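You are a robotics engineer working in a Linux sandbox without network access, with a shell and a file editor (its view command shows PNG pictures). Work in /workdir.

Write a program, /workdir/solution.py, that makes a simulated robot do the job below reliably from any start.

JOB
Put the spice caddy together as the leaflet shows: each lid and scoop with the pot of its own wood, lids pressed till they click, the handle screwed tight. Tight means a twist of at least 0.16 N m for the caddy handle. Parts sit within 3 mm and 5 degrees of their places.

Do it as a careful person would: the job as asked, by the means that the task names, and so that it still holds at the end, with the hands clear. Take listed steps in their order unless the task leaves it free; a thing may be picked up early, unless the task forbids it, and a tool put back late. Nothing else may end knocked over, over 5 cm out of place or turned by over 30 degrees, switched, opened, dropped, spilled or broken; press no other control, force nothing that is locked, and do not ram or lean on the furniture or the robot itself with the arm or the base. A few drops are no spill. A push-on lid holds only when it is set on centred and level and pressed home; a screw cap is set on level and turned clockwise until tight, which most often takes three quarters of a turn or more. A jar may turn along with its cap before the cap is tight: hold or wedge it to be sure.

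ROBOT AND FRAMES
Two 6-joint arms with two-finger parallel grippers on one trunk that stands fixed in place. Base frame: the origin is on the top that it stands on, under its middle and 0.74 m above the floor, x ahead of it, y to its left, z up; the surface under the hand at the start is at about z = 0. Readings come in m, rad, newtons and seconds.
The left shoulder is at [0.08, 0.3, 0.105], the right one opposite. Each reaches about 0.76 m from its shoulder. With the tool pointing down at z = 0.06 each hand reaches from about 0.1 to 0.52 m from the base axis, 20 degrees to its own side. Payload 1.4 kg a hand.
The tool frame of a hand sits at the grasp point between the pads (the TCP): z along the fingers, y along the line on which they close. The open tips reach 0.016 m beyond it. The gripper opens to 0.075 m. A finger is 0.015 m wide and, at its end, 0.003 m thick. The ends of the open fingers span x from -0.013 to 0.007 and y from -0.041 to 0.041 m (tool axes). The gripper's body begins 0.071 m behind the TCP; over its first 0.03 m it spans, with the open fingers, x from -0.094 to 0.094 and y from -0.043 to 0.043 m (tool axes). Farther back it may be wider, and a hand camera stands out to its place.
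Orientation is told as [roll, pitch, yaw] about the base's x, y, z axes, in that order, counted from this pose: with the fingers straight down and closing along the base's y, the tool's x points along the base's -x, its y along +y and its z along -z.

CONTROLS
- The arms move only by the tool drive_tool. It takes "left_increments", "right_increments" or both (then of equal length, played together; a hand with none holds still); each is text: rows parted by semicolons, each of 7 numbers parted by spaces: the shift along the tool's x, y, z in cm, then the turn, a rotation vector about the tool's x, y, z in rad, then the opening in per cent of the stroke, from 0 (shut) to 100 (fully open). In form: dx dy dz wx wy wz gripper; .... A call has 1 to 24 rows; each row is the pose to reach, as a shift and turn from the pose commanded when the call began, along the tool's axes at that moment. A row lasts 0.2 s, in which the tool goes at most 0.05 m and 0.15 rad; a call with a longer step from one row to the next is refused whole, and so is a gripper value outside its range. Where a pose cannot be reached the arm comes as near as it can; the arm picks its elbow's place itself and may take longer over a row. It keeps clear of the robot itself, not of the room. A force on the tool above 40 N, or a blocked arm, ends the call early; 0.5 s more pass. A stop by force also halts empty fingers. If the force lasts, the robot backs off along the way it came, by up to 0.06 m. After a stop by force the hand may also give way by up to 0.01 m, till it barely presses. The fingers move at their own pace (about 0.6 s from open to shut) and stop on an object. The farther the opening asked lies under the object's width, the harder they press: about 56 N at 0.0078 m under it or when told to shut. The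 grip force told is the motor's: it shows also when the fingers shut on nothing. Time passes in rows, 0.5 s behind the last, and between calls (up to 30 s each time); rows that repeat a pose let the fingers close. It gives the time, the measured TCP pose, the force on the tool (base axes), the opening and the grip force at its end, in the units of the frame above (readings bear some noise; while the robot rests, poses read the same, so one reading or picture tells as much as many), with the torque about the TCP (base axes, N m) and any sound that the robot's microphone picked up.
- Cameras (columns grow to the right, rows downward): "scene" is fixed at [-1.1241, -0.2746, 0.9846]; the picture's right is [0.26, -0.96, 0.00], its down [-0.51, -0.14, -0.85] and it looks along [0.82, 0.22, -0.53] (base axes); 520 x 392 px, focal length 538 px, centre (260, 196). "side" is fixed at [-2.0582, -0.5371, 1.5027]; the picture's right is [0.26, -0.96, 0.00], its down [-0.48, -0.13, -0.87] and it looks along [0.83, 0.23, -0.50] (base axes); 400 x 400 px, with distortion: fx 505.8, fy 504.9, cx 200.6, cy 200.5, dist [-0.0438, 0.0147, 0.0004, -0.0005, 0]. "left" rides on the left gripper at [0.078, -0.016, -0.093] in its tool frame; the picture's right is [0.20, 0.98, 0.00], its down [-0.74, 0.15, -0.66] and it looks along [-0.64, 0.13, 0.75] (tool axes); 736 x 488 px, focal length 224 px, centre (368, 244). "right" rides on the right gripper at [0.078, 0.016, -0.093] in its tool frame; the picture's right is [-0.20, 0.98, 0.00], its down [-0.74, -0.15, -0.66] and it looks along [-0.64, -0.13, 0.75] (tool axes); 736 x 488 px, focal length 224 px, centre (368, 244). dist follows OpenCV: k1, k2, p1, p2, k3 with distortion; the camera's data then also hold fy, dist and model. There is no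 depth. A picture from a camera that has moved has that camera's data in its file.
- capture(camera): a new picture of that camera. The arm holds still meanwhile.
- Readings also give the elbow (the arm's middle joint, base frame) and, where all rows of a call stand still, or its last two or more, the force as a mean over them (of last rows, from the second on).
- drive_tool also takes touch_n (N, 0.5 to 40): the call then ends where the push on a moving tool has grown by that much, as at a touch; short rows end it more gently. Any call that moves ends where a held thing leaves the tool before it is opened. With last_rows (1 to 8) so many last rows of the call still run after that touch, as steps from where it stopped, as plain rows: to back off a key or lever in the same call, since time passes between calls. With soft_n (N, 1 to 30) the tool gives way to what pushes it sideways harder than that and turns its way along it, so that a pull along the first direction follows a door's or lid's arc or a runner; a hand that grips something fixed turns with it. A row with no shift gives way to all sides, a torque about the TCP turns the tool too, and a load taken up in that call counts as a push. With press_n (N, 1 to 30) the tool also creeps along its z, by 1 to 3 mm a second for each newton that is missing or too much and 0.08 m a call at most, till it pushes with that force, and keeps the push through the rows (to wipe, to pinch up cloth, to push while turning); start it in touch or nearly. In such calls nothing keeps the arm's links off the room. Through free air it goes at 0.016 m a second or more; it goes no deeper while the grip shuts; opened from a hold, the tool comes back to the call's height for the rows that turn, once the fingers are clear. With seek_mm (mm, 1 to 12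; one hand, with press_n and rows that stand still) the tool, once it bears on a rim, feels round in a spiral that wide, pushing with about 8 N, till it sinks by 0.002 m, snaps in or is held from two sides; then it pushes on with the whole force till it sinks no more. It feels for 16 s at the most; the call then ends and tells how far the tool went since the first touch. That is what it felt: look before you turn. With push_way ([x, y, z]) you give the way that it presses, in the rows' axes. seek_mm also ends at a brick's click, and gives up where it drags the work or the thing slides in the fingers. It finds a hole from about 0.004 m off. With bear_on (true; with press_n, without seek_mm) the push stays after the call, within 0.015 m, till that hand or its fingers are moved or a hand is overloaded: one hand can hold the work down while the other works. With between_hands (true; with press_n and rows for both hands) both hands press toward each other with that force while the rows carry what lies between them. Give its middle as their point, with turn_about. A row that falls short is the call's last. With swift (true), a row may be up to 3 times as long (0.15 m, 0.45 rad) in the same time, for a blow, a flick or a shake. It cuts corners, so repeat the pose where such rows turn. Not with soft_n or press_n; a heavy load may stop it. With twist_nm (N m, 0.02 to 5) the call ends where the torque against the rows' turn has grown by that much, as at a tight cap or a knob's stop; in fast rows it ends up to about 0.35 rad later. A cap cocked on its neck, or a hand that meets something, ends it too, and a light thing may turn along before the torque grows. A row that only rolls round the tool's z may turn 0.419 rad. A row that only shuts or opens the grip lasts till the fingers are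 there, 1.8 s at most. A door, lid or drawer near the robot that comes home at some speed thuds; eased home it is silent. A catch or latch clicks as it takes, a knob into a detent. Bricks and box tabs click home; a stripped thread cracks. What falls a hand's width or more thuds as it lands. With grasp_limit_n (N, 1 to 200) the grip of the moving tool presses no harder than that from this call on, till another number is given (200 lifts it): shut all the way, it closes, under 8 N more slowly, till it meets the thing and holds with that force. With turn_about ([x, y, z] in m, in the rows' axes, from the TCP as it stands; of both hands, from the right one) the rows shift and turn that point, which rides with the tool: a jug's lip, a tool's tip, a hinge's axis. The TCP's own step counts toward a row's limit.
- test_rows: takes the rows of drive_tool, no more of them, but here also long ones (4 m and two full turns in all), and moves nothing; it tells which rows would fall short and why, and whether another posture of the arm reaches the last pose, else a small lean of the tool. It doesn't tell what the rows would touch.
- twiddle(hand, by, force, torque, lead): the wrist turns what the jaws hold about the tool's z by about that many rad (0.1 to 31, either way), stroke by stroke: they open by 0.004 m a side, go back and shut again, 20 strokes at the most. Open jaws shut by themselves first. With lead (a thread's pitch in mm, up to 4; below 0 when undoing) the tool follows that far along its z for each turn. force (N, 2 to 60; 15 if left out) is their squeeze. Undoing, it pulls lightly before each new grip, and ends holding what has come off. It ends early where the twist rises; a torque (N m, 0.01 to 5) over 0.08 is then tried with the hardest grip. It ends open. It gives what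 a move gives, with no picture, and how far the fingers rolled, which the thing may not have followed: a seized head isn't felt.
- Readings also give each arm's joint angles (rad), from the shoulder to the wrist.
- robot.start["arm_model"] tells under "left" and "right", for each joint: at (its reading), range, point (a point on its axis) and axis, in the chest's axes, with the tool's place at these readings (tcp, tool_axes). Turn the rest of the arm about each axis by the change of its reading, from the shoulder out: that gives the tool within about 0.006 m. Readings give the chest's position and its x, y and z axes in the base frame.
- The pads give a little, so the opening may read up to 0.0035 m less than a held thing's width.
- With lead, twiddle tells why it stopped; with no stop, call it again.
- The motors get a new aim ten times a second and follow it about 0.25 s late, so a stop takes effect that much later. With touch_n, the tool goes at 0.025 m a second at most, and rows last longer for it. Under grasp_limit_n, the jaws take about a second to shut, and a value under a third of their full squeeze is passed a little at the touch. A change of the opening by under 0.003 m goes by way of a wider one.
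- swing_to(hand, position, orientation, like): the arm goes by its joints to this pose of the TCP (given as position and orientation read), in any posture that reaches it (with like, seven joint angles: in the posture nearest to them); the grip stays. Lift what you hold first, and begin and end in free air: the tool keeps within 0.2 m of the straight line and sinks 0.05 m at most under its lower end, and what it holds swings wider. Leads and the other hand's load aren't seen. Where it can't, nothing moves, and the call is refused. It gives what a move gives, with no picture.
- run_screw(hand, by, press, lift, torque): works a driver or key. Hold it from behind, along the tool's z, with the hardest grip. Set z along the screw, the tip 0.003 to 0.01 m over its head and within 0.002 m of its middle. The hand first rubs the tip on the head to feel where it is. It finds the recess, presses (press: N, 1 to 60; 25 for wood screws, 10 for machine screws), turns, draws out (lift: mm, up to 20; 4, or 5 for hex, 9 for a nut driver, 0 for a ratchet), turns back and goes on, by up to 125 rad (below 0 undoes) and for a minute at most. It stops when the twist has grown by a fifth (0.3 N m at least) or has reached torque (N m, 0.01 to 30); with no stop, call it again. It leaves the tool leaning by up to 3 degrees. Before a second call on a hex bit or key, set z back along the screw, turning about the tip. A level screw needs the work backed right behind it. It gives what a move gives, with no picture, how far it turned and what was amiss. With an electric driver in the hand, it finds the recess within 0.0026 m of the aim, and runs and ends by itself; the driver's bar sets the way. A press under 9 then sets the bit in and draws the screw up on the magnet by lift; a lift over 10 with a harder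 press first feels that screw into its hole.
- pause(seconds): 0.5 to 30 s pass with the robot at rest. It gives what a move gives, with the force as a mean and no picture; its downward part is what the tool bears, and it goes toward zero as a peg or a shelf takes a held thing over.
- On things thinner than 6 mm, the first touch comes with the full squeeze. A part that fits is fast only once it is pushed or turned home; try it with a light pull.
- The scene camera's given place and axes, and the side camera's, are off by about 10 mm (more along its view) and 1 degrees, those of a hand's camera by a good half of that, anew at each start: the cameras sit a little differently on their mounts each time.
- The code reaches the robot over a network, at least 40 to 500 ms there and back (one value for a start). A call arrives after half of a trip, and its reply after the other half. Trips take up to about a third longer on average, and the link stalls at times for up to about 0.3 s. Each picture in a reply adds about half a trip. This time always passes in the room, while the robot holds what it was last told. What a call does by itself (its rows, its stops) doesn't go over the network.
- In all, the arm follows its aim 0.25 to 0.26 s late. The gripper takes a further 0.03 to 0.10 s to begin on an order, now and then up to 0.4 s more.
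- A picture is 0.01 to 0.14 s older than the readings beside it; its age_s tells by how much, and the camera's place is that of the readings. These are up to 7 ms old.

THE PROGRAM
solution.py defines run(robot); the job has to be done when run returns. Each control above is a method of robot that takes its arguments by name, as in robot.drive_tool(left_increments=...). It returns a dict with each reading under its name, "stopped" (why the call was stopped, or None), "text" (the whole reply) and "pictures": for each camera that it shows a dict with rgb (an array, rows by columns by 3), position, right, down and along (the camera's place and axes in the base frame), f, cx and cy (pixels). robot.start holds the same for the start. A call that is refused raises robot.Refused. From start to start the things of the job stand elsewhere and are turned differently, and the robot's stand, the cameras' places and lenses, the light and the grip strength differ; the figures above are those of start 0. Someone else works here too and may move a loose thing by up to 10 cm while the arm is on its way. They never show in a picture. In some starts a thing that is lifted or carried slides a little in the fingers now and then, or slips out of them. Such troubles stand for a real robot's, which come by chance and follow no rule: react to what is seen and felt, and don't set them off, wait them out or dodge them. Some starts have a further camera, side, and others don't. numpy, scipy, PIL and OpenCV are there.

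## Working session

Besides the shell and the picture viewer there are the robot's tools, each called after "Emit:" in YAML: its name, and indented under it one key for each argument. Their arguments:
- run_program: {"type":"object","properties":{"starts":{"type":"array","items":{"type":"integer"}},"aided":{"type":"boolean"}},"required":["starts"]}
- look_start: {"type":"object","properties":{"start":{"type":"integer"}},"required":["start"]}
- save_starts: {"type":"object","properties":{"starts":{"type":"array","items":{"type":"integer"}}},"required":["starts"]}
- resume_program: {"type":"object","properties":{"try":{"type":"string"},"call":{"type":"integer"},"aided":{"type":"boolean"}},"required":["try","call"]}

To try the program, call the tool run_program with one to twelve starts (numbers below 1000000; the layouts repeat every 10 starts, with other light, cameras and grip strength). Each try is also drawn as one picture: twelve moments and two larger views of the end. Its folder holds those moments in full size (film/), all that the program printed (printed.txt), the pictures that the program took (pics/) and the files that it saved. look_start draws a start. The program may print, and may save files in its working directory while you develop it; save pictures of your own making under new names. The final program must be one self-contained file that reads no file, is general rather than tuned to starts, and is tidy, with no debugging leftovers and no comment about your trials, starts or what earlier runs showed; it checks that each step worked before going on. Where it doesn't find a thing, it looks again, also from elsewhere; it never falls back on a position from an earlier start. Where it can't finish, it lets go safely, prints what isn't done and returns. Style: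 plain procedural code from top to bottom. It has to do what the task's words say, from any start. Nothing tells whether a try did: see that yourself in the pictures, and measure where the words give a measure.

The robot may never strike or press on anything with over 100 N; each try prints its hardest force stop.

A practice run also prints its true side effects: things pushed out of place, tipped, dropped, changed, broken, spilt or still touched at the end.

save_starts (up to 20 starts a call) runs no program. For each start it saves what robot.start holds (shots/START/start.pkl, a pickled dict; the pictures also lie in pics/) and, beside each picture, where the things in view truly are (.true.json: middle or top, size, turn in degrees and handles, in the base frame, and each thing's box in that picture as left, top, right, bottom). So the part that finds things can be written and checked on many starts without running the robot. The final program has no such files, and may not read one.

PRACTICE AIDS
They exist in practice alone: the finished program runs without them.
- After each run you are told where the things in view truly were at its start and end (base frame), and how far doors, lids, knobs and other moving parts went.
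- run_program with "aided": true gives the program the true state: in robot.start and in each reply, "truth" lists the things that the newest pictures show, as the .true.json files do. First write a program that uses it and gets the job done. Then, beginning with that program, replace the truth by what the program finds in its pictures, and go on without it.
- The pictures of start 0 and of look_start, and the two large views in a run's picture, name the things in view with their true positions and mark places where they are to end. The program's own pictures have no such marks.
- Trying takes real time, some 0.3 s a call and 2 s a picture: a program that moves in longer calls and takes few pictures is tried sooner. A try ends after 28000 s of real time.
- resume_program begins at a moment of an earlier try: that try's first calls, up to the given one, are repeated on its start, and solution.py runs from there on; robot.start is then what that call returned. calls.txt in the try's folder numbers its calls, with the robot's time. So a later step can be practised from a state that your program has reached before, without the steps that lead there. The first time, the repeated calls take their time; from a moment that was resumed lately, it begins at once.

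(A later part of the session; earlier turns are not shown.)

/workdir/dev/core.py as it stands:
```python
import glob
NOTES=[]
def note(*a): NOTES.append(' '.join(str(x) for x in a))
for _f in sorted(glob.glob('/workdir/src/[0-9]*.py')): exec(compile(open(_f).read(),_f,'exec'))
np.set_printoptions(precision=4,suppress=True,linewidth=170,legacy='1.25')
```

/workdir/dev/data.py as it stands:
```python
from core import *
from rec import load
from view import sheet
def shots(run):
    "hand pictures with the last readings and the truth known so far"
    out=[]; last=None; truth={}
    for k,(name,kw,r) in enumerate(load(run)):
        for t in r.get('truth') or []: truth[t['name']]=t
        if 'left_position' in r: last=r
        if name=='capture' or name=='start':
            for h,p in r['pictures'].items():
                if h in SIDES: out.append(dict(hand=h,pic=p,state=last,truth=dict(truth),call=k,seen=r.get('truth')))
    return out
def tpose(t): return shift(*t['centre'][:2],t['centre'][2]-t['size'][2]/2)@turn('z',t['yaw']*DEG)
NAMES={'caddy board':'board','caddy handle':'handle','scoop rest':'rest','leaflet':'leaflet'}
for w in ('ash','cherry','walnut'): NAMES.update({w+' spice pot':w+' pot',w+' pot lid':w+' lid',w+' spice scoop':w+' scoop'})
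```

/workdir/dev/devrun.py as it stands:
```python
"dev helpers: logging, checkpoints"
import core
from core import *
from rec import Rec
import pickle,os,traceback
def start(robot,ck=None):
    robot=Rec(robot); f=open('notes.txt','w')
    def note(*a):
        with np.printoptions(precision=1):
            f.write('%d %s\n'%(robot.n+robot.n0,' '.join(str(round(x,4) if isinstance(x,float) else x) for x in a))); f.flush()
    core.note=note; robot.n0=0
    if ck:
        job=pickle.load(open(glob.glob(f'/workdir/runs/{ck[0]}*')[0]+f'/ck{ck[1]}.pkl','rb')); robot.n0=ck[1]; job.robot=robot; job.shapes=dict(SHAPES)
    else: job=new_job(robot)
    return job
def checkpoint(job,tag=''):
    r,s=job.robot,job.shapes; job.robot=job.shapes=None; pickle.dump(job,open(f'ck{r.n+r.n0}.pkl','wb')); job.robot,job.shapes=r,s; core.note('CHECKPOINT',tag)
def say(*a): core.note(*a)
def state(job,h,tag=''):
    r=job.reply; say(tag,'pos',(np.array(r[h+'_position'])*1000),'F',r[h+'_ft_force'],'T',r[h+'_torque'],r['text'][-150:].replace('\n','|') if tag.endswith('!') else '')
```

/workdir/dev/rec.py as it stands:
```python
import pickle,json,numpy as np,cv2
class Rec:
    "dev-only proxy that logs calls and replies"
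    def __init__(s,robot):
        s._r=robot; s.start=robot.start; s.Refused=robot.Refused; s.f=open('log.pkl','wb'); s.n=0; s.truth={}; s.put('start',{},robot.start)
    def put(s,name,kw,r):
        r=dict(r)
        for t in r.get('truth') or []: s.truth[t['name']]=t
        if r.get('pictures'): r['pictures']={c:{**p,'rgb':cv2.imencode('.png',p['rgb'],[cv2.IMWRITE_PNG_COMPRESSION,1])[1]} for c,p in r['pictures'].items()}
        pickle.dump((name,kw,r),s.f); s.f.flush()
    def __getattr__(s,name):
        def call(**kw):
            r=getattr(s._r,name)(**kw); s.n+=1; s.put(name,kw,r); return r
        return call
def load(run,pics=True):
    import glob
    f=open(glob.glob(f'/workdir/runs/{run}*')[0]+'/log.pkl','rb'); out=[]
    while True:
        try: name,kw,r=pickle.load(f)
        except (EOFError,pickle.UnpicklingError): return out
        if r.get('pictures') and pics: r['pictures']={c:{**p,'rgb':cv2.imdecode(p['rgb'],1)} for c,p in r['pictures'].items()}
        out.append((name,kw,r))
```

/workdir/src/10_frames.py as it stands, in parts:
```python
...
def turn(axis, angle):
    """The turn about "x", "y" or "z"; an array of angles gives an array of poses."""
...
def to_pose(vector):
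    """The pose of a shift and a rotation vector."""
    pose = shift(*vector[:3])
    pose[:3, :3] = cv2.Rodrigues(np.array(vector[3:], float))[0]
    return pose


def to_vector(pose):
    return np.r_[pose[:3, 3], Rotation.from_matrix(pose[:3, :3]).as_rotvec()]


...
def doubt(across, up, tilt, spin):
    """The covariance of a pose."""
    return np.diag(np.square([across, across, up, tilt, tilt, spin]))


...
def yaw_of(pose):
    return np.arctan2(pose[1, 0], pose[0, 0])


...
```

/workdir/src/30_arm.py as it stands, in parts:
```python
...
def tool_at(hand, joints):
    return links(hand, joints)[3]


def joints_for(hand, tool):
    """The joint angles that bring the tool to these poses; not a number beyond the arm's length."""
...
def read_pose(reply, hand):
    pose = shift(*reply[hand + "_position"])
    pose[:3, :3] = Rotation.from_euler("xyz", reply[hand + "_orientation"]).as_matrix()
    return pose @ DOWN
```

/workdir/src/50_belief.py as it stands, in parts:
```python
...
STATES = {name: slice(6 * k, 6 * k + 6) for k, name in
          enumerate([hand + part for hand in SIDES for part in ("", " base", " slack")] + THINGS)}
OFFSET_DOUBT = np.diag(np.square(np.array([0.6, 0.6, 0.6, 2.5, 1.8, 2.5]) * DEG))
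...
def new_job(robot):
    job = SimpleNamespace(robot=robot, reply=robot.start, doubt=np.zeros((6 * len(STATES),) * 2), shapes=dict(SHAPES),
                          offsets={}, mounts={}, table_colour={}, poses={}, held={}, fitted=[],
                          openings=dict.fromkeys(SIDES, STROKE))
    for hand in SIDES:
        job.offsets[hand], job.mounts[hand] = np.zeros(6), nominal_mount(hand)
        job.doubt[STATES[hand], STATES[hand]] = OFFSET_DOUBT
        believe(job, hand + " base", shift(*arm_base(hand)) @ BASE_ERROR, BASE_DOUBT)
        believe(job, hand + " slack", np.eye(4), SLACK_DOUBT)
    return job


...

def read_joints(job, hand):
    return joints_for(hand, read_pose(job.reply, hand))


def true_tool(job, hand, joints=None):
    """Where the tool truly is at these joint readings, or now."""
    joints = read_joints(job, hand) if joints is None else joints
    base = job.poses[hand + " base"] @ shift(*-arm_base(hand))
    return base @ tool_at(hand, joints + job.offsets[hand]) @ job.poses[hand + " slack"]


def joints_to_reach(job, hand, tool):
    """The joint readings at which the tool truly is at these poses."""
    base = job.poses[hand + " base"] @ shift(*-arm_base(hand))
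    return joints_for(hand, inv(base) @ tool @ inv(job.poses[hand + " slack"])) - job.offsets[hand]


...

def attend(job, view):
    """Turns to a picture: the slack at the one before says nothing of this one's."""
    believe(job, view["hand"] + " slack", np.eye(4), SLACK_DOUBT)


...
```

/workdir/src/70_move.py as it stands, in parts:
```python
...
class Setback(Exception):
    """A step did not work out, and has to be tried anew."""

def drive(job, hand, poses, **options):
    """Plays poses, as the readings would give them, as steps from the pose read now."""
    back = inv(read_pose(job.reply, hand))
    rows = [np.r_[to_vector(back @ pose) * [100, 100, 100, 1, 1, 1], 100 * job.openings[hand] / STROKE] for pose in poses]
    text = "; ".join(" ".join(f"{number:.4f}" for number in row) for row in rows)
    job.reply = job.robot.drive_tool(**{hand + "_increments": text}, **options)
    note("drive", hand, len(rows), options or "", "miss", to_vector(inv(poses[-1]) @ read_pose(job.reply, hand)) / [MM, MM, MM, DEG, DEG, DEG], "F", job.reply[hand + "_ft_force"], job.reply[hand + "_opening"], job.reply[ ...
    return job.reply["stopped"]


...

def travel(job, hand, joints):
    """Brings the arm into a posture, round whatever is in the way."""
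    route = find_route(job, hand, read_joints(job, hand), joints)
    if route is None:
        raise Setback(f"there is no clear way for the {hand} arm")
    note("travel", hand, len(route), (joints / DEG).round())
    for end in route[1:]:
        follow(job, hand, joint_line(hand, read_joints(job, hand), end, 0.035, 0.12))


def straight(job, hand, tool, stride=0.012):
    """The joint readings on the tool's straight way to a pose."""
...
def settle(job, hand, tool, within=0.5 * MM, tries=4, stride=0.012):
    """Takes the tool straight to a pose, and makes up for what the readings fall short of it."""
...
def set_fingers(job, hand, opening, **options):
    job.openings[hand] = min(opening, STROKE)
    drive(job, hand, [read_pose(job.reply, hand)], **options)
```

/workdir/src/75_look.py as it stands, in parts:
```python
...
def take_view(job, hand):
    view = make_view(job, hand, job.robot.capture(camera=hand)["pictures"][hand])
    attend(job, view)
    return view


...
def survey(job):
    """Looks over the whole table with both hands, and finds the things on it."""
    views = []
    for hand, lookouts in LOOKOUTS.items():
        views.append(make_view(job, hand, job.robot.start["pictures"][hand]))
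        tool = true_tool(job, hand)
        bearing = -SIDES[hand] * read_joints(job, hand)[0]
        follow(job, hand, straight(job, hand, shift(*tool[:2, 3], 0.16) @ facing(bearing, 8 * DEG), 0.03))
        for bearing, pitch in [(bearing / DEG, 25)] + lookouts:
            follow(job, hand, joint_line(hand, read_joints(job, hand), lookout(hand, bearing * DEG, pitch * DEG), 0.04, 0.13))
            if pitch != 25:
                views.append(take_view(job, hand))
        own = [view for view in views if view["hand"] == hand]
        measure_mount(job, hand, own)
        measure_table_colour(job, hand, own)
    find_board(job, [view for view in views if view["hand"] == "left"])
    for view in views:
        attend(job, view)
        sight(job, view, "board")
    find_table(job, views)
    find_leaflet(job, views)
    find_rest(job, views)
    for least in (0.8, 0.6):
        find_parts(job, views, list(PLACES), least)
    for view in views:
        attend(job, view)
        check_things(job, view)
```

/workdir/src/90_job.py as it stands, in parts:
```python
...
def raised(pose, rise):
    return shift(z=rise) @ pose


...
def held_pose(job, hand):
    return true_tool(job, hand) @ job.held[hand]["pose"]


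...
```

```bash
cd /workdir; tail -n +22 runs/007_start31/notes.txt | cut -c1-200
```

```text
24 found ash scoop 0.93 0.33
24 found cherry lid 0.95 0.33
24 blob [ 0.2 -0.1] 0.34 None 0.0
24 found walnut pot 0.86 0.38
24 found ash lid 0.95 0.38
24 blob [ 0.2 -0.1] 0.38 None 0.0
24 blob [0.2 0. ] 0.38 None 0.0
24 blob [0.2 0. ] 0.39 None 0.0
24 blob [0.3 0. ] 0.39 None 0.0
24 found handle 0.95 0.4
24 CHECKPOINT survey
24 plan handle left 5 direct 1.1 1.1 0.4 0.4
24 travel right 2 [-20. -17. 102.  85.  90.   0.]
25 drive right 7  miss [ 1.9 -1.8  1.6  0.4  0.4  0.2] F [0.7, 1.0, -0.2] 0.0751 
25 travel left 2 [-37.  20.  75.  64.  89.  -6.]
26 drive left 10  miss [ 3.4  1.4 -4.5  0.2  0.1 -0.8] F [-3.0, -1.0, -1.3] 0.0523 
28 drive left 5  miss [-7.9 -0.2 -4.4  0.2 -1.2 -0. ] F [0.0, 0.5, 0.8] 0.0523 
29 drive left 2  miss [ 0.9 -1.6  2.9  0.2  0.2  0.2] F [0.9, 0.8, 1.7] 0.0523 
30 drive left 2  miss [ 0.8 -0.8  2.6  0.1  0.2  0.2] F [0.5, 0.2, -0.3] 0.0523 
31 drive left 2  miss [ 0.7 -0.5  2.4 -0.   0.2  0.3] F [0.6, -0.2, 0.6] 0.0523 
33 drive left 2  miss [-0.1  0.4 -2.2 -0.   0.2  0.2] F [2.1, 0.9, 0.9] 0.0523 
34 drive left 2  miss [-0.4  0.1  0.3  0.1 -0.1  0. ] F [1.0, 1.0, 0.7] 0.0523 
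35 drive left 1  miss [ 0.2  0.5  0.1 -0.   0.  -0.1] F [1.2, -0.1, 1.1] 0.0299 
35 gripped handle 0.0299 0.032 55.0
36 drive left 5  miss [ 3.5 -0.7  2.  -0.   0.1 -0.1] F [-2.6, -2.0, -1.6] 0.0299 
36 CHECKPOINT picked
36 travel left 2 [20. -2. 98. 63. 92.  5.]
37 drive left 13  miss [-2.5  0.5  2.7  0.   0.6  0.1] F [2.9, -0.3, 1.2] 0.0299 
38 held 0.88 93 [-1.   0.6  0.3  0.2 -0.  -0. ]
38 line up ['board', 'ash pot', 'cherry lid', 'rest', 'leaflet'] [ 0.3  1.5 20.4 -0.4  0.6 -0.2]
39 drive left 3  miss [ 1.6  1.2 -1.3 -0.2  0.1 -0.1] F [2.0, 0.2, 0.7] 0.0299 
40 drive left 2  miss [ 1.6  0.9 -1.1 -0.1  0.2 -0. ] F [0.9, 0.3, -0.9] 0.0299 
41 drive left 2  miss [-0.5  0.2 -0.5 -0.  -0.3  0. ] F [0.1, -0.4, -0.3] 0.0299 
42 drive left 2  miss [-0.6 -0.2 -0.1 -0.  -0.3  0. ] F [-1.7, 1.6, -2.7] 0.0299 
43 held 0.92 96 [ 0.1  0.1  0.   0.  -0.   0. ]
43 line up ['board', 'ash pot', 'cherry lid', 'rest', 'leaflet'] [ 0.8  0.7  0.3  0.3 -0.3  0.1]
44 drive left 2  miss [-0.5 -0.1 -0.3 -0.1 -0.4 -0. ] F [-1.0, 0.5, -1.1] 0.0299 
45 drive left 2  miss [-0.8  0.3 -0.1 -0.1 -0.4 -0.1] F [-1.1, 0.7, -0.6] 0.0299 
46 drive left 2  miss [ 0.9  0.4  1.3 -0.1  0.3 -0.1] F [-3.0, 0.7, -2.8] 0.0299 
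47 drive left 2  miss [ 1.   0.2  1.1 -0.1  0.4  0. ] F [-0.7, 0.2, -1.6] 0.0299 
48 held 0.9 94 [-0.1 -0.1 -0.1 -0.1  0.1  0. ]
48 line up ['board', 'ash pot', 'cherry lid', 'rest', 'leaflet'] [-1.4 -1.  -1.6 -0.2  0.5 -0.1]
49 drive left 2  miss [ 0.7 -0.7  0.3 -0.1  0.5  0.1] F [-1.8, 0.6, -1.3] 0.0299 
50 drive left 2  miss [-0.5 -0.4  0.4 -0.   0.2 -0. ] F [0.1, -0.6, -0.8] 0.0299 
51 drive left 2  miss [-1.  -0.   0.4 -0.1  0.1 -0.1] F [1.3, -0.7, -0.2] 0.0299 
52 drive left 2  miss [-1.1  0.4 -0.8  0.  -0.2  0.1] F [2.6, -1.0, 0.9] 0.0299 
53 held 0.91 95 [ 0.1  0.1  0.   0.1 -0.1  0. ]
53 line up ['board', 'ash pot', 'cherry lid', 'rest', 'leaflet'] [ 1.1  0.4  1.1  0.1 -0.2 -0.2]
54 drive left 2  miss [ 0.  -0.7 -0.7  0.2 -0.2  0.2] F [1.4, -1.7, 0.4] 0.0299 
55 drive left 2  miss [ 0.1 -0.1 -0.1  0.1 -0.2 -0. ] F [0.4, -0.4, 0.1] 0.0299 
56 held 0.9 94 [-0.  0. -0. -0.  0.  0.]
56 line up ['board', 'ash pot', 'cherry lid', 'rest', 'leaflet'] [ 0.6 -0.3  0.3  0.  -0.3 -0.1]
56 CHECKPOINT lined
57 drive left 2  miss [-1.2  0.3 -1.7  0.2 -0.3  0. ] F [0.4, -1.1, 0.3] 0.0299 
57 12 [ 0.9  0.6 14.   1.1 -6.4 -1.2]  [2.269, -2.094]|chest position: [-0.0, -0.0002, 0.1051]|chest axes: [[1.0, 0.0, 0.0], [0.0, 1.0, 0.0], [0.0, 0.0, 1.0]]
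58 drive left 2  miss [ 0.   0.2 -0.4  0.1 -0.1 -0.1] F [-0.6, -0.4, 0.4] 0.0299 
58 8 [ 0.  -0.   8.3 -1.  -2.9  0.8]  [2.269, -2.094]|chest position: [-0.0, -0.0002, 0.1051]|chest axes: [[1.0, 0.0, 0.0], [0.0, 1.0, 0.0], [0.0, 0.0, 1.0]]
59 drive left 2  miss [-0.1 -0.8 -0.4  0.2 -0.1  0.1] F [2.6, -1.6, 3.7] 0.0299 
59 5 [ 0.5 -0.9  5.4 -1.5 -2.  -2.2]  [2.269, -2.094]|chest position: [-0.0, -0.0002, 0.1051]|chest axes: [[1.0, 0.0, 0.0], [0.0, 1.0, 0.0], [0.0, 0.0, 1.0]]
60 drive left 2  miss [-0.8  0.3 -2.   0.1 -0.1 -0. ] F [0.8, -1.0, 4.2] 0.0299 
60 3 [ 0.1  0.1  5.1 -1.6 -2.1 -0.2]  [2.269, -2.094]|chest position: [-0.0, -0.0002, 0.1051]|chest axes: [[1.0, 0.0, 0.0], [0.0, 1.0, 0.0], [0.0, 0.0, 1.0]]
61 drive left 2  miss [-1.4 -0.1 -3.7  0.  -0.2 -0. ] F [1.2, -0.6, 6.1] 0.0299 
61 1 [ 0.4  0.   4.9  1.7 -3.6  0.5] , -2.094]|chest position: [-0.0, -0.0002, 0.1051]|chest axes: [[1.0, 0.0, 0.0001], [0.0, 1.0, 0.0], [-0.0001, 0.0, 1.0]]
62 drive left 2  miss [-2.  -0.2 -5.3  0.  -0.6 -0. ] F [0.9, -0.5, 10.6] 0.0299 
62 -1 [ 0.9  0.3  4.6  4.9 -8.7  0.4] 4]|chest position: [-0.0, -0.0002, 0.1051]|chest axes: [[1.0, 0.0, 0.0001], [0.0, 1.0, 0.0001], [-0.0001, -0.0001, 1.0]]
62 CHECKPOINT down
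63 held 0.88 93 [-1.5 -0.8  0.2 -0.3  0.8  0.1]
63 [ -0.3  -0.4   5.1  -3.4   2.9 790.4]
```

View /workdir/runs/007_start31/film.png

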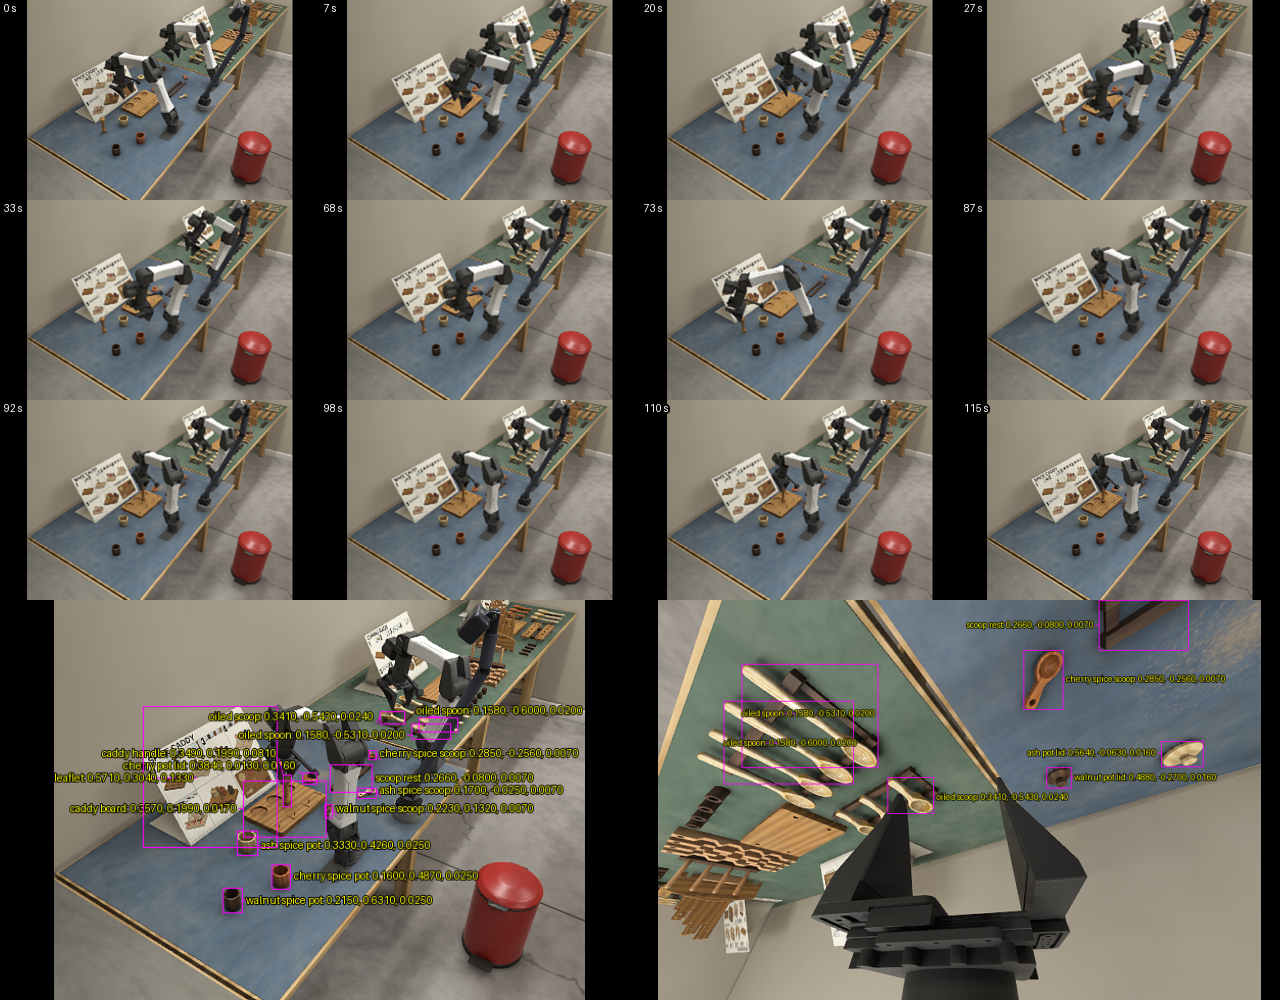

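```bash
cd /workdir/dev; export OMP_NUM_THREADS=1 OPENBLAS_NUM_THREADS=1; cat > fr0.py <<'E'
from data import *
import sys
L=load(sys.argv[1],False); h='left'; C=read_pose(L[0][2],h); q0=joints_for(h,C); c0=q0
for k,(name,kw,r) in enumerate(L):
    if name=='drive_tool' and h+'_increments' in kw:
        v=np.array(kw[h+'_increments'].split(';')[-1].split(),float); C=C@to_pose(np.r_[v[:3]/100,v[3:6]])
        q=joints_for(h,read_pose(r,h)); c=joints_for(h,C)
        T=tool_at(h,q+np.vstack([np.zeros(6),1e-5*np.eye(6)])); J=np.array([np.r_[T[0,:3,:3]@to_vector(inv(T[0])@t)[:3],T[0,:3,:3]@to_vector(inv(T[0])@t)[3:]]/1e-5 for t in T[1:]])
        tau=J@np.r_[r.get(h+'_mean force',r[h+'_ft_force']),r[h+'_torque']]
        f=lambda x,n=1:' '.join(('%6.'+str(n)+'f')%y for y in x)
        if k>int(sys.argv[2]): print(k,'dc',f((c-c0)*1000),'| dr',f((q-q0)*1000),'| e',f((c-q)*1000),'| tau',f(tau,2))
        q0,c0=q,c
E
python fr0.py 007_start31 25
```

```text
26 dc  486.8  651.8 -486.8 -360.6  -19.1 -106.3 | dr  472.7  639.2 -470.2 -351.4  -28.4 -105.5 | e    5.2   11.4  -10.8   -8.8   -3.6   -3.4 | tau  -0.45   0.39   1.02   0.81   0.20  -0.01
28 dc   16.8    3.5  141.4 -154.2    7.0   -0.9 | dr   16.3    6.6  113.7 -149.5    0.5   -0.4 | e    5.6    8.3   16.9  -13.6    2.9   -3.9 | tau  -0.14  -0.29  -0.29  -0.09   0.05  -0.03
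29 dc    0.3   -3.9   29.1   -5.2    6.4   -0.7 | dr    3.4   -0.7   36.2  -11.8    4.5   -0.6 | e    2.6    5.1    9.8   -7.0    4.8   -3.9 | tau  -0.03  -0.62  -0.76  -0.33  -0.02  -0.01
30 dc   -2.9   -3.7   -6.5    6.4    1.9    0.0 | dr   -1.2    0.2   -1.4    1.0    1.6   -1.1 | e    0.9    1.2    4.7   -1.6    5.1   -2.8 | tau   0.05   0.13  -0.03  -0.11  -0.03   0.02
31 dc   -1.7   -3.8   -5.1    5.4    0.3    1.1 | dr    0.2   -0.0   -0.7    0.6    1.3   -1.7 | e   -1.0   -2.6    0.3    3.2    4.1    0.0 | tau   0.24  -0.25  -0.28  -0.13  -0.13   0.01
33 dc   -1.9   -0.6   35.8  -37.3    3.1    4.6 | dr   -2.3   -0.0   25.9  -24.2    3.8    1.5 | e   -0.6   -3.2   10.2   -9.9    3.5    3.2 | tau   0.21  -0.31  -0.78  -0.54  -0.12   0.05
34 dc    0.5   -0.4    9.6  -13.0   -0.6    3.3 | dr    0.0    0.5    8.9  -14.2   -1.8    2.1 | e   -0.2   -4.1   11.0   -8.8    4.6    4.4 | tau  -0.02  -0.24  -0.52  -0.33   0.01  -0.07
35 dc    0.0    0.0    0.0    0.0    0.0    0.0 | dr   -1.4   -0.3    0.8   -0.5   -0.1   -0.4 | e    1.2   -3.9   10.2   -8.3    4.8    4.7 | tau  -0.01  -0.13  -0.20  -0.09   0.00  -0.03
36 dc    1.5   10.9 -193.8  182.8    0.5    1.4 | dr    2.2    0.6 -167.5  167.8    1.6    3.9 | e    0.5    6.5  -16.1    6.7    3.7    2.3 | tau   0.07   0.41   1.09   0.79   0.01  -0.05
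37 dc  984.8 -382.5  384.5   -1.8   44.5  178.8 | dr  986.0 -362.0  361.6    8.0   42.1  179.6 | e   -0.7  -14.0    6.8   -3.1    6.2    1.5 | tau  -0.20  -0.18  -0.93  -0.73   0.10  -0.02
39 dc    5.5  -27.7  109.8  -94.4    4.0    8.0 | dr    3.7  -34.1  113.3  -89.7    6.0    7.8 | e    1.1   -7.6    3.2   -7.8    4.1    1.6 | tau  -0.24  -0.09  -0.58  -0.43   0.12  -0.05
40 dc    2.0    6.2   -3.2   -4.8   -2.0    0.4 | dr    0.8    2.2   -1.6    1.4   -0.3   -0.1 | e    2.3   -3.5    1.6  -14.0    2.4    2.1 | tau  -0.18   0.33   0.14  -0.09   0.07  -0.01
41 dc    1.2    4.0   -1.6   -6.2   -1.7    0.5 | dr    0.9    0.3    0.2   -9.7   -1.2   -0.4 | e    2.7    0.2   -0.2  -10.5    1.9    3.1 | tau   0.11   0.12   0.06  -0.02  -0.05   0.01
42 dc    0.4    3.7   -1.8    3.5   -0.5    1.1 | dr    1.2    0.8    0.8   -1.6    0.4    1.1 | e    1.9    3.1   -2.8   -5.5    1.0    3.0 | tau  -0.25   0.70   1.30   0.65   0.09  -0.07
44 dc   -1.5    4.7   -4.4    6.4   -3.2   -1.5 | dr    0.3    0.2   -0.5    0.4    0.1    0.3 | e    0.0    7.7   -6.6    0.5   -2.3    1.2 | tau  -0.02   0.24   0.54   0.28   0.03  -0.03
45 dc   -1.8    4.6   -3.8    6.0   -3.3   -1.8 | dr   -1.9    0.9   -0.5   -0.5   -1.0    0.1 | e    0.1   11.3  -10.0    7.0   -4.6   -0.7 | tau  -0.09   0.11   0.45   0.31   0.05  -0.02
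46 dc    0.1    3.6   -3.3    6.5   -2.3   -1.9 | dr   -0.8    6.5   -0.9    6.3   -1.4   -0.3 | e    1.0    8.5  -12.4    7.2   -5.5   -2.2 | tau   0.12   0.61   1.44   0.77  -0.05  -0.01
47 dc    0.8   -2.9   -2.4    0.2   -1.0   -1.5 | dr    0.8    1.3   -2.0    2.7    0.0   -2.0 | e    1.0    4.3  -12.8    4.7   -6.5   -1.8 | tau   0.00   0.44   0.64   0.25   0.03  -0.01
49 dc   -2.5   -5.7    0.9   -4.6   -2.0   -0.7 | dr    0.6    1.0   -5.3    4.2   -0.8    0.6 | e   -2.1   -2.4   -6.7   -4.2   -7.7   -3.1 | tau   0.01   0.29   0.81   0.50  -0.01  -0.01
50 dc   -3.1   -6.7    6.2   -8.9   -1.2   -1.3 | dr   -1.6   -0.3    0.0   -4.8   -0.4    0.2 | e   -3.6   -8.7   -0.4   -8.3   -8.6   -4.5 | tau   0.17   0.27   0.20  -0.00  -0.06   0.00
51 dc   -1.5   -6.4    6.2   -4.1   -0.8   -1.6 | dr   -1.4   -0.4   -0.1   -1.6    0.0   -0.4 | e   -3.7  -14.7    5.8  -10.8   -9.4   -5.7 | tau   0.11   0.12  -0.26  -0.33  -0.05  -0.02
52 dc   -0.1   -6.0    6.2   -2.5   -0.9   -1.2 | dr   -1.3   -5.7    2.1   -1.4   -1.1   -4.2 | e   -2.5  -15.0   10.0  -11.9   -9.2   -2.7 | tau  -0.03  -0.11  -0.85  -0.66  -0.01   0.07
54 dc   -0.6    0.6    3.1    0.3    0.3    2.7 | dr    0.1   -4.0    5.8   -2.1   -3.3   -0.8 | e   -3.3  -10.4    7.3   -9.5   -5.5    0.9 | tau   0.30  -0.04  -0.55  -0.47  -0.14   0.09
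55 dc   -0.8    4.6   -2.8    2.4    3.7    3.6 | dr   -1.6    0.4    1.6   -1.9    1.2    3.1 | e   -2.4   -6.2    2.9   -5.2   -3.1    1.3 | tau   0.08  -0.00  -0.14  -0.12  -0.03  -0.00
57 dc    0.5    2.8   21.6  -20.3    2.5    0.8 | dr   -1.9   -0.9   18.3  -19.4   -0.5   -1.8 | e   -0.0   -2.5    6.3   -6.1   -0.0    4.0 | tau   0.28  -0.04  -0.24  -0.17  -0.16   0.04
58 dc    2.4    3.3   19.6  -16.7    2.9    2.7 | dr    0.4    0.6   21.3  -17.8    0.5    2.4 | e    2.0    0.3    4.5   -5.0    2.3    4.3 | tau   0.16  -0.10   0.01   0.11  -0.04   0.02
59 dc    2.0    2.6   10.3  -10.7    2.4    0.4 | dr    3.3    1.4   10.0  -10.4    0.0    0.3 | e    0.7    1.5    4.8   -5.3    4.8    4.4 | tau   0.20  -0.79  -1.62  -0.69  -0.00  -0.00
60 dc   -1.2    1.1    8.4   -8.3    2.5    0.1 | dr   -3.6    0.2    1.0   -1.2   -0.6   -1.5 | e    3.2    2.4   12.2  -12.3    7.8    6.0 | tau   0.21  -1.05  -1.39  -0.33   0.01  -0.01
61 dc    2.4    1.1   15.1  -15.0    3.1    1.7 | dr    2.9   -2.7    3.9   -3.9    3.3    2.6 | e    2.7    6.3   23.3  -23.4    7.6    5.2 | tau   0.14  -1.57  -2.00  -0.46   0.03  -0.11
62 dc   -0.4    4.3   18.7  -19.1   -0.2   -0.9 | dr    0.5   -5.8    7.8   -8.0    0.7    0.2 | e    1.8   16.4   34.2  -34.6    6.7    4.1 | tau   0.06  -2.81  -3.23  -0.56   0.08  -0.04
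```

```bash
cd /workdir/dev; export OMP_NUM_THREADS=1 OPENBLAS_NUM_THREADS=1; cat > fr1.py <<'E'
from data import *
import sys
for run in [f'006_start{s}' for s in range(20,30)]+['007_start31']:
  L=load(run,False); out=''
  for h in SIDES:
    C=np.eye(4); rec=[]; q0=joints_for(h,read_pose(L[0][2],h)); C0=read_pose(L[0][2],h)
    for k,(name,kw,r) in enumerate(L):
        if name=='drive_tool' and h+'_increments' in kw and k<57:
            v=np.array(kw[h+'_increments'].split(';')[-1].split(),float); C=C@to_pose(np.r_[v[:3]/100,v[3:6]])
            q=joints_for(h,read_pose(r,h)); rec.append((C,q,q-q0)); q0=q
    from scipy.optimize import least_squares
    def res(x):
        return np.concatenate([((joints_for(h,C0@to_pose(x[:6])@C)-q-x[6:12]*np.sign(d)-x[12:18])*(abs(d)>.02)) for C,q,d in rec]+[x[:6]*.02,x[6:12]*.02,x[12:]*.05])
    o=least_squares(res,np.zeros(18)); out+=' %s b %s sag %s E %s rms %.1f |'%(h[0],(o.x[6:12]*1000).round().astype(int),(o.x[12:]*1000).round().astype(int),(o.x[:6]*1000).round().astype(int),np.sqrt(np.mean(o.fun**2))*1000)
  print(run[-2:],out)
E
python fr1.py
```

```text
20  l b [ 3 15  4  4 10  0] sag [  0  -2  47 -31  -2   0] E [-1  0  6  0 -5  3] rms 0.9 | r b [57 -6 77  5  0 -7] sag [  -7    1  -85    1    0 -100] E [ -32    2  -46  -37 -140  -46] rms 1.5 |
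21  l b [ 2  6  8  3 -2 -6] sag [  0  -1 -12   5   0   1] E [ -5  -2  -5   5 -12   0] rms 1.4 | r b [ 9 17  6 11  0 -3] sag [ 1 -3 -2  3  0  1] E [  0   0  -3  -8 -12   8] rms 0.8 |
22  l b [ 5 12 10  0  2 -1] sag [ 0 -2 16  0  0  7] E [ 1  0  5  1  4 -2] rms 0.7 | r b [ 5  7  9 -6  0  2] sag [ -1  -1 -13  -7   0  13] E [ -9   8 -10 -33 -32  -3] rms 0.2 |
23  l b [ 0  8 -1  4  0 -8] sag [  0  -1  20 -15   0   4] E [-3 -2  2  8 -4 -2] rms 1.4 | r b [ 53 -11  97   6   0   0] sag [ -7   2 -29   1   0   0] E [-25 -21 -33  58 -96 -48] rms 0.7 |
24  l b [  1  14 -11   6   0  18] sag [ 1 -2  7  1  0  3] E [ -2  -8   6  28 -12  -5] rms 1.8 | r b [ 11   3  14   2   0 -10] sag [  1  -1 -86  48   0   2] E [ -2   7 -17 -35 -23   9] rms 1.6 |
25  l b [ 4  9 12  4  0  6] sag [ 0 -1  8  1  0 -1] E [ 2  2  0 -6  6 -1] rms 1.9 | r b [ 6 14  5  8  0  0] sag [  1  -2  22 -15   0   0] E [ 0 -2  4  6  1  3] rms 0.4 |
26  l b [ 3 10 10  0  0 -5] sag [ 1 -2 -4  0  0  1] E [-2  0 -2  1 -5 -3] rms 0.8 | r b [10 23  8 16  9 -2] sag [ 3 -4 -6 10 -1 20] E [ 7 -7  1 17 11 17] rms 2.5 |
27  l b [ 4  8 10  5  0  0] sag [  0  -1 -10   3   0   0] E [-2 -1 -3  2 -6  0] rms 0.7 | r b [ 5 12  9  8  0  0] sag [ 0 -2  7  0  0  0] E [ 1 -1  1  2  0  1] rms 0.6 |
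28  l b [  5   8   6   5 -12   0] sag [ 0 -1 -2  1 -2  0] E [-1 -3  0  8  0  1] rms 1.3 | r b [-2  9 -4 -5  0  0] sag [ 1 -1 -5 -1  0  0] E [ -1   8   1 -31  -6   6] rms 0.3 |
29  l b [ 4  6 15  2  0  5] sag [-1 -1 -6  0  0  1] E [ -5   0  -3   0 -13   5] rms 1.7 | r b [20 18  7  2  0  0] sag [  1  -3 -26   8   0   0] E [ -1   2  -9 -21 -21   8] rms 3.1 |
31  l b [ 6 11 10  9  5  2] sag [ 0 -1  4 -7  4 -2] E [ 0  0  2 -4  1  1] rms 1.1 | r b [ 20  -3  11  -9 -19   4] sag [ -1 -16 -43  11   3   1] E [-11  12 -21 -57 -56  -4] rms 0.4 |
```

```bash
cd /workdir; python - <<'E'
p='src/70_move.py'; t=open(p).read()
i=t.index('def drive('); j=t.index('def travel(')
t=t[:i]+'''# How far each joint's command runs ahead before friction lets the joint follow.
PLAY = np.array([3.2, 9.0, 9.5, 8.0, 5.5, 3.2]) * 1e-3


def drive(job, hand, line, **options):
    """Plays rows of joint readings, making up for the joints' play; gives why it was stopped, if it was."""
    start, lead = job.joints[hand], job.leads[hand]
    back, last, rows = inv(tool_at(hand, start + lead)), start, []
    for joints in line:
        moves = np.abs(joints - last) > 1.2e-3
        lead, last = np.where(moves, PLAY * np.sign(joints - last), lead), np.where(moves, joints, last)
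        step = to_vector(back @ tool_at(hand, last + lead))
        rows.append(" ".join(f"{number:.4f}" for number in (*100 * step[:3], *step[3:], 100 * job.openings[hand] / STROKE)))
    job.reply = job.robot.drive_tool(**{hand + "_increments": "; ".join(rows)}, **options)
    job.joints[hand] = joints_for(hand, read_pose(job.reply, hand))
    followed = (job.joints[hand] - start) * np.sign(lead) > 3e-3
    job.leads[hand] = np.where(followed, PLAY * np.sign(lead), np.clip(last + lead - job.joints[hand], -PLAY, PLAY))
    note("drive", hand[0], len(rows), options or "", "miss", (read_pose(job.reply, hand) - tool_at(hand, line[-1]))[:3, 3] / MM, "F", job.reply[hand + "_ft_force"], job.reply[hand + "_opening"], job.reply["stopped"] or "")
    return job.reply["stopped"]


def follow(job, hand, line, rests=2):
    """Goes along rows of joint readings, and comes to rest at the last."""
    line = np.vstack([line[1:]] + [line[-1:]] * rests)
    for first in range(0, len(line), 24):
        if drive(job, hand, line[first:first + 24]):
            raise Setback(f"the {hand} arm was stopped: {job.reply['stopped']}")


'''+t[j:]
t=t.replace("drive(job, hand, [read_pose(job.reply, hand)], **options)","drive(job, hand, [job.joints[hand]], **options)")
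t=t.replace("0.035, 0.12))","0.035, 0.09), 0)")
open(p,'w').write(t)
p='src/50_belief.py'; t=open(p).read()
t=t.replace('''def read_joints(job, hand):
    return joints_for(hand, read_pose(job.reply, hand))


''','')
t=t.replace("openings=dict.fromkeys(SIDES, STROKE))","openings={}, joints={}, leads={})")
t=t.replace('''        job.doubt[STATES[hand], STATES[hand]] = OFFSET_DOUBT
''','''        job.openings[hand], job.leads[hand] = STROKE, np.zeros(6)
        job.joints[hand] = joints_for(hand, read_pose(robot.start, hand))
        job.doubt[STATES[hand], STATES[hand]] = OFFSET_DOUBT
''')
open(p,'w').write(t)
p='src/75_look.py'; t=open(p).read()
t=t.replace('''    attend(job, view)
    return view''','''    job.joints[hand] = view["joints"]
    attend(job, view)
    return view''').replace("0.04, 0.13))","0.035, 0.09), 1)")
open(p,'w').write(t)
import re,glob
for p in glob.glob('src/*.py'):
    t=open(p).read(); t=re.sub(r'read_joints\(job, (\w+)\)',r'job.joints[\1]',t); open(p,'w').write(t)
p='dev/devrun.py'; t=open(p).read()
t=t.replace("job.shapes=dict(SHAPES)\n","job.shapes=dict(SHAPES)\n        if not hasattr(job,'leads'): job.leads={h:np.zeros(6) for h in SIDES}; job.joints={h:joints_for(h,read_pose(job.reply,h)) for h in SIDES}\n")
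open(p,'w').write(t)
E
cat > solution.py <<'E'
import sys; sys.path.insert(0,'/workdir/dev')
from devrun import *
def run(robot):
    job=start(robot,('007_start31',56)); h='left'; name='handle'
    take_view(job,h); axis=job.poses['board']@PLACES[name]
    p=held_pose(job,h); seat=axis@turn('z',yaw_of(inv(axis)@p))
    follow(job,h,straight(job,h,raised(seat,2*MM)@inv(job.held[h]['pose'])))
    def about(T,a): return axis@turn('z',a)@inv(axis)@T
    def tz():
        r=job.reply; T=true_tool(job,h); F=np.array(r.get(h+'_mean force',r[h+'_ft_force'])); return round(r[h+'_torque'][2],3), round(r[h+'_torque'][2]+np.cross(T[:3,3]-axis[:3,3],F)[2],3)
    T0=true_tool(job,h); T0=raised(T0,-3*MM); a=0; tot=0; done=False
    for stroke in range(7):
        for a in (np.arange(-15,-46,-15) if stroke==0 else np.arange(30,-46,-15)):
            follow(job,h,straight(job,h,about(T0,a*DEG))); tot+=15
            say('   turn',tot,tz(),(inv(axis)@held_pose(job,h))[:3,3]*1000,[k for k in job.reply if 'sound' in k or 'heard' in k])
            if tz()[0]>.35: done=True; break
        if done: break
        set_fingers(job,h,40*MM); T0=raised(T0,-.5*MM)
        follow(job,h,joints_to_reach(job,h,np.array([about(T0,x*DEG) for x in np.linspace(-45,45,19)]))); say('   back',tz())
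        set_fingers(job,h,0); say('   shut',tz()); take_view(job,h)
    say(job.reply['text'])
    set_fingers(job,h,45*MM); take_view(job,h)
E
```

```text
(no output)
```

Emit:
resume_program:
  try: "007_start31"
  call: 56

```text
start 31: the program crashed; ended at 155 s after 27 calls; force stops 0; side effects: caddy handle is still touched; picture: runs/008_start31/film.png
truly, at the start (base frame, m): caddy board middle [0.357, 0.199, 0.017], turned -91.0 degrees; ash spice pot middle [0.333, 0.426, 0.025], turned 156.0 degrees; ash spice scoop middle [0.17, -0.025, 0.007], turned -119.0 degrees; cherry spice pot middle [0.16, 0.487, 0.025], turned -161.0 degrees; cherry spice scoop middle [0.285, -0.256, 0.007], turned 140.0 degrees; walnut spice pot middle [0.215, 0.631, 0.025], turned 115.0 degrees; walnut spice scoop middle [0.223, 0.132, 0.007], turned 122.0 degrees; ash pot lid middle [0.564, -0.063, 0.016], turned -101.0 degrees; cherry pot lid middle [0.384, 0.013, 0.016], turned 116.0 degrees; walnut pot lid middle [0.488, -0.27, 0.016], turned -142.0 degrees; caddy handle middle [0.385, 0.544, 0.056], turned -165.0 degrees; leaflet middle [0.571, 0.304, 0.133], turned -92.0 degrees; oiled scoop middle [0.341, -0.543, 0.024], turned 0.0 degrees; scoop rest middle [0.266, -0.08, 0.007], turned -90.0 degrees; oiled scoop middle [0.341, -0.634, 0.024], turned 0.0 degrees; oiled scoop rest middle [0.336, -0.635, 0.007], turned -90.0 degrees
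truly, at the end (base frame, m): caddy board middle [0.355, 0.192, 0.017], turned -108.0 degrees; ash spice pot middle [0.333, 0.426, 0.025], turned 156.0 degrees; ash spice scoop middle [0.17, -0.025, 0.007], turned -119.0 degrees; cherry spice pot middle [0.16, 0.487, 0.025], turned -161.0 degrees; cherry spice scoop middle [0.285, -0.256, 0.007], turned 140.0 degrees; walnut spice pot middle [0.215, 0.631, 0.025], turned 115.0 degrees; walnut spice scoop middle [0.216, 0.137, 0.007], turned 114.0 degrees; ash pot lid middle [0.564, -0.063, 0.016], turned -101.0 degrees; cherry pot lid middle [0.384, 0.013, 0.016], turned 116.0 degrees; walnut pot lid middle [0.488, -0.27, 0.016], turned -142.0 degrees; caddy handle middle [0.348, 0.195, 0.08], turned -70.0 degrees; oiled spoon middle [0.158, -0.531, 0.02], turned 0.0 degrees; leaflet middle [0.571, 0.304, 0.133], turned -92.0 degrees; oiled scoop middle [0.341, -0.543, 0.024], turned 0.0 degrees; oiled spoon middle [0.158, -0.6, 0.02], turned 0.0 degrees; scoop rest middle [0.266, -0.08, 0.007], turned -90.0 degrees
Traceback (most recent call last):
  File "solution.py", line 19, in run
    follow(job,h,joints_to_reach(job,h,np.array([about(T0,x*DEG) for x in np.linspace(-45,45,19)]))); say('   back',tz())
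    ~~~~~~^^^^^^^^^^^^^^^^^^^^^^^^^^^^^^^^^^^^^^^^^^^^^^^^^^^^^^^^^^^^^^^^^^^^^^^^^^^^^^^^^^^^^^^^^^
  File "/workdir/src/70_move.py", line 172, in follow
    if drive(job, hand, line[first:first + 24]):
       ~~~~~^^^^^^^^^^^^^^^^^^^^^^^^^^^^^^^^^^^
  File "/workdir/src/70_move.py", line 160, in drive
    job.reply = job.robot.drive_tool(**{hand + "_increments": "; ".join(rows)}, **options)
                ~~~~~~~~~~~~~~~~~~~~^^^^^^^^^^^^^^^^^^^^^^^^^^^^^^^^^^^^^^^^^^^^^^^^^^^^^^
  File "/workdir/dev/rec.py", line 13, in call
    r=getattr(s._r,name)(**kw); s.n+=1; s.put(name,kw,r); return r
Refused: row 1 steps farther than a row can; nothing moved
```

```bash
cd /workdir; cat runs/008_start31/notes.txt | cut -c1-200
```

```text
58 drive l 4  miss [ 0.9 -0.2  1.7] F [3.2, -0.5, 1.7] 0.0303 
59 drive l 6  miss [-0.3  0.4  2.3] F [-0.6, 0.8, 3.0] 0.0303 
59    turn 15 (0.04, 0.04) [1.1 2.2 3. ] []
60 drive l 6  miss [0.2 0.4 2.3] F [-3.5, 1.0, 1.4] 0.0303 
60    turn 30 (0.06, 0.065) [1.4 1.8 3. ] []
61 drive l 6  miss [-0.2 -0.3  2.2] F [-2.7, 1.0, 1.2] 0.0303 
61    turn 45 (0.05, 0.052) [2.1 0.9 2.8] []
62 drive l 1  miss [ 0.5 -0.3 -3.5] F [-0.8, -0.6, -0.4] 0.04 
63 drive l 20  miss [-2.6 -0.  -3.7] F [-1.7, 1.7, -1.4] 0.04 
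63    back (-0.04, -0.05)
64 drive l 1  miss [ 0.3 -0.9  0. ] F [-0.4, 1.4, 0.9] 0.0302 
64    shut (-0.02, -0.024)
66 drive l 6  miss [-1.5  0.9 -3.2] F [2.0, -1.8, -0.2] 0.0302 
66    turn 60 (0.02, 0.025) [-1.4 -0.5 -3. ] []
67 drive l 6  miss [-1.9  0.9 -3.5] F [1.4, -0.6, -0.3] 0.0302 
67    turn 75 (0.04, 0.043) [-1.2 -1.3 -3.3] []
68 drive l 6  miss [-1.9  0.9 -3.3] F [2.2, -2.3, -3.1] 0.0303 
68    turn 90 (0.07, 0.073) [-0.9 -1.3 -3.1] []
69 drive l 6  miss [-4.3  0.9 -2.6] F [0.2, -1.0, -6.3] 0.0303 
69    turn 105 (0.03, 0.035) [-0.9 -4.4 -2.4] []
70 drive l 6  miss [-1.9  2.  -2.1] F [-3.3, 0.9, -7.0] 0.0303 
70    turn 120 (0.03, 0.041) [-1.  -1.6 -1.9] []
71 drive l 6  miss [-1.9  0.  -0.5] F [-2.6, 0.0, -7.0] 0.0302 
71    turn 135 (0.07, 0.074) [ 1.2 -1.4 -0.4] []
72 drive l 1  miss [ 6.  -3.4  5.6] F [-0.5, -0.1, -1.6] 0.0404 
73 drive l 20  miss [ 7.1 -2.7  9.5] F [-1.8, 0.9, -1.5] 0.0404 
73    back (-0.06, -0.059)
74 drive l 1  miss [-1.2  2.  -0.1] F [-1.8, 0.1, -0.3] 0.0294 
74    shut (-0.03, -0.027)
76 drive l 6  miss [ 6.8 -1.7  9.2] F [1.9, -1.1, 5.8] 0.0294 
76    turn 150 (0.04, 0.033) [ 2.2 13.6  8.8] []
77 drive l 6  miss [ 6.8 -3.9  8.6] F [1.5, -1.8, 9.0] 0.0294 
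77    turn 165 (0.03, 0.029) [ 6.  13.2  8.3] []
78 drive l 6  miss [ 6.3 -5.8  7.6] F [0.1, -1.6, 12.9] 0.0294 
78    turn 180 (0.07, 0.063) [ 9.1 11.6  7.3] []
79 drive l 6  miss [ 5.  -7.2  7. ] F [-0.8, -1.2, 13.1] 0.0294 
79    turn 195 (0.06, 0.05) [11.8  9.7  6.8] []
80 drive l 6  miss [ 2.9 -8.4  6.6] F [-0.4, -2.8, 14.8] 0.0295 
80    turn 210 (0.07, 0.055) [14.   6.5  6.4] []
81 drive l 6  miss [ 0.8 -8.7  6. ] F [-0.7, -5.5, 18.2] 0.0292 
81    turn 225 (0.11, 0.102) [15.1  3.   5.9] []
82 drive l 1  miss [-27.3  31.5 -37.6] F [0.1, -0.3, -0.9] 0.0403 
```

```bash
cd /workdir; python - <<'E'
p='src/70_move.py'; t=open(p).read()
t=t.replace('''def drive(job, hand, line, **options):
    """Plays rows of joint readings, making up for the joints' play; gives why it was stopped, if it was."""
''','''def drive(job, hand, line, touching=False, **options):
    """Plays rows of joint readings, making up for the joints' play; gives why it was stopped, if it was.

    In free air, what a joint falls short is put down to friction, and the next call adds to it.
    While touching, it is put down to the touch, and the next call takes it back.
    """
''')
t=t.replace('''    back, last, rows = inv(tool_at(hand, start + lead)), start, []
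''','''    back, last, rows = inv(tool_at(hand, start + lead)), start, []
    lead = np.clip(lead, -PLAY, PLAY)
''')
t=t.replace('''    job.leads[hand] = np.where(followed, PLAY * np.sign(lead), np.clip(last + lead - job.joints[hand], -PLAY, PLAY))
''','''    job.leads[hand] = last + lead - job.joints[hand]
    if not touching or job.reply["stopped"]:
        job.leads[hand] = np.where(followed, PLAY * np.sign(lead), np.clip(job.leads[hand], -PLAY, PLAY))
''')
t=t.replace("def follow(job, hand, line, rests=2):","def follow(job, hand, line, rests=2, touching=False):").replace("line[first:first + 24]):","line[first:first + 24], touching):")
t=t.replace("drive(job, hand, [job.joints[hand]], **options)","drive(job, hand, [job.joints[hand]], True, **options)")
open(p,'w').write(t)
p='src/75_look.py'; t=open(p).read()
t=t.replace('''    job.joints[hand] = view["joints"]
''','''    job.leads[hand] = job.leads[hand] + job.joints[hand] - view["joints"]
    job.joints[hand] = view["joints"]
''')
open(p,'w').write(t)
E
cat > solution.py <<'E'
import sys; sys.path.insert(0,'/workdir/dev')
from devrun import *
def run(robot):
    job=start(robot,('007_start31',56)); h='left'; name='handle'
    take_view(job,h); axis=job.poses['board']@PLACES[name]
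    p=held_pose(job,h); seat=axis@turn('z',yaw_of(inv(axis)@p))
    T0=raised(seat,5*MM)@inv(job.held[h]['pose'])
    follow(job,h,straight(job,h,raised(T0,-3*MM)),touching=True)
    def about(T,a): return axis@turn('z',a)@inv(axis)@T
    def tz():
        r=job.reply; return r[h+'_torque'][2], r.get(h+'_mean force')
    def tr(): 
        t=job.robot.truth; return [(t[n]['centre'],t[n]['yaw'],t[n]['tilt']) for n in('caddy handle','caddy board') if n in t]
    tot=0; done=False
    for stroke in range(12):
        for a in (np.arange(-22.5,-46,-22.5) if stroke==0 else np.arange(22.5,-46,-22.5)):
            follow(job,h,straight(job,h,about(raised(T0,-4*MM),a*DEG)),touching=True); tot+=22.5
            say('   turn',tot,*tz(),(inv(axis)@held_pose(job,h))[:3,3]*1000)
            if tz()[0]>.3: done=True; break
        take_view(job,h); say('   truth',str(tr()))
        if done: break
        follow(job,h,straight(job,h,about(T0,-45*DEG)),touching=True,rests=0)
        set_fingers(job,h,42*MM)
        follow(job,h,joints_to_reach(job,h,np.array([about(T0,x*DEG) for x in np.linspace(-45,45,19)])))
        settle(job,h,about(T0,45*DEG),1*MM,2)
        set_fingers(job,h,0)
    checkpoint(job)
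    say(job.reply['text'])
E
```

```text
(no output)
```

Emit:
resume_program:
  try: "007_start31"
  call: 56
  aided: true

```text
start 31: the program ran to its end; ended at 330 s after 111 calls; force stops 0; side effects: caddy handle is still touched; picture: runs/009_start31/film.png
truly, at the start (base frame, m): caddy board middle [0.357, 0.199, 0.017], turned -91.0 degrees; ash spice pot middle [0.333, 0.426, 0.025], turned 156.0 degrees; ash spice scoop middle [0.17, -0.025, 0.007], turned -119.0 degrees; cherry spice pot middle [0.16, 0.487, 0.025], turned -161.0 degrees; cherry spice scoop middle [0.285, -0.256, 0.007], turned 140.0 degrees; walnut spice pot middle [0.215, 0.631, 0.025], turned 115.0 degrees; walnut spice scoop middle [0.223, 0.132, 0.007], turned 122.0 degrees; ash pot lid middle [0.564, -0.063, 0.016], turned -101.0 degrees; cherry pot lid middle [0.384, 0.013, 0.016], turned 116.0 degrees; walnut pot lid middle [0.488, -0.27, 0.016], turned -142.0 degrees; caddy handle middle [0.385, 0.544, 0.056], turned -165.0 degrees; leaflet middle [0.571, 0.304, 0.133], turned -92.0 degrees; oiled scoop middle [0.341, -0.543, 0.024], turned 0.0 degrees; scoop rest middle [0.266, -0.08, 0.007], turned -90.0 degrees; oiled scoop middle [0.341, -0.634, 0.024], turned 0.0 degrees; oiled scoop rest middle [0.336, -0.635, 0.007], turned -90.0 degrees
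truly, at the end (base frame, m): caddy board middle [0.357, 0.199, 0.017], turned -91.0 degrees; ash spice pot middle [0.333, 0.426, 0.025], turned 156.0 degrees; ash spice scoop middle [0.17, -0.025, 0.007], turned -119.0 degrees; cherry spice pot middle [0.16, 0.487, 0.025], turned -161.0 degrees; cherry spice scoop middle [0.285, -0.256, 0.007], turned 140.0 degrees; walnut spice pot middle [0.215, 0.631, 0.025], turned 115.0 degrees; walnut spice scoop middle [0.223, 0.132, 0.007], turned 122.0 degrees; ash pot lid middle [0.564, -0.063, 0.016], turned -101.0 degrees; cherry pot lid middle [0.384, 0.013, 0.016], turned 116.0 degrees; walnut pot lid middle [0.488, -0.27, 0.016], turned -142.0 degrees; caddy handle middle [0.349, 0.199, 0.078], turned -158.0 degrees; leaflet middle [0.571, 0.304, 0.133], turned -92.0 degrees; oiled spoon middle [0.158, -0.531, 0.02], turned 0.0 degrees; oiled scoop middle [0.341, -0.543, 0.024], turned 0.0 degrees; oiled spoon middle [0.158, -0.6, 0.02], turned 0.0 degrees; scoop rest middle [0.266, -0.08, 0.007], turned -90.0 degrees
```

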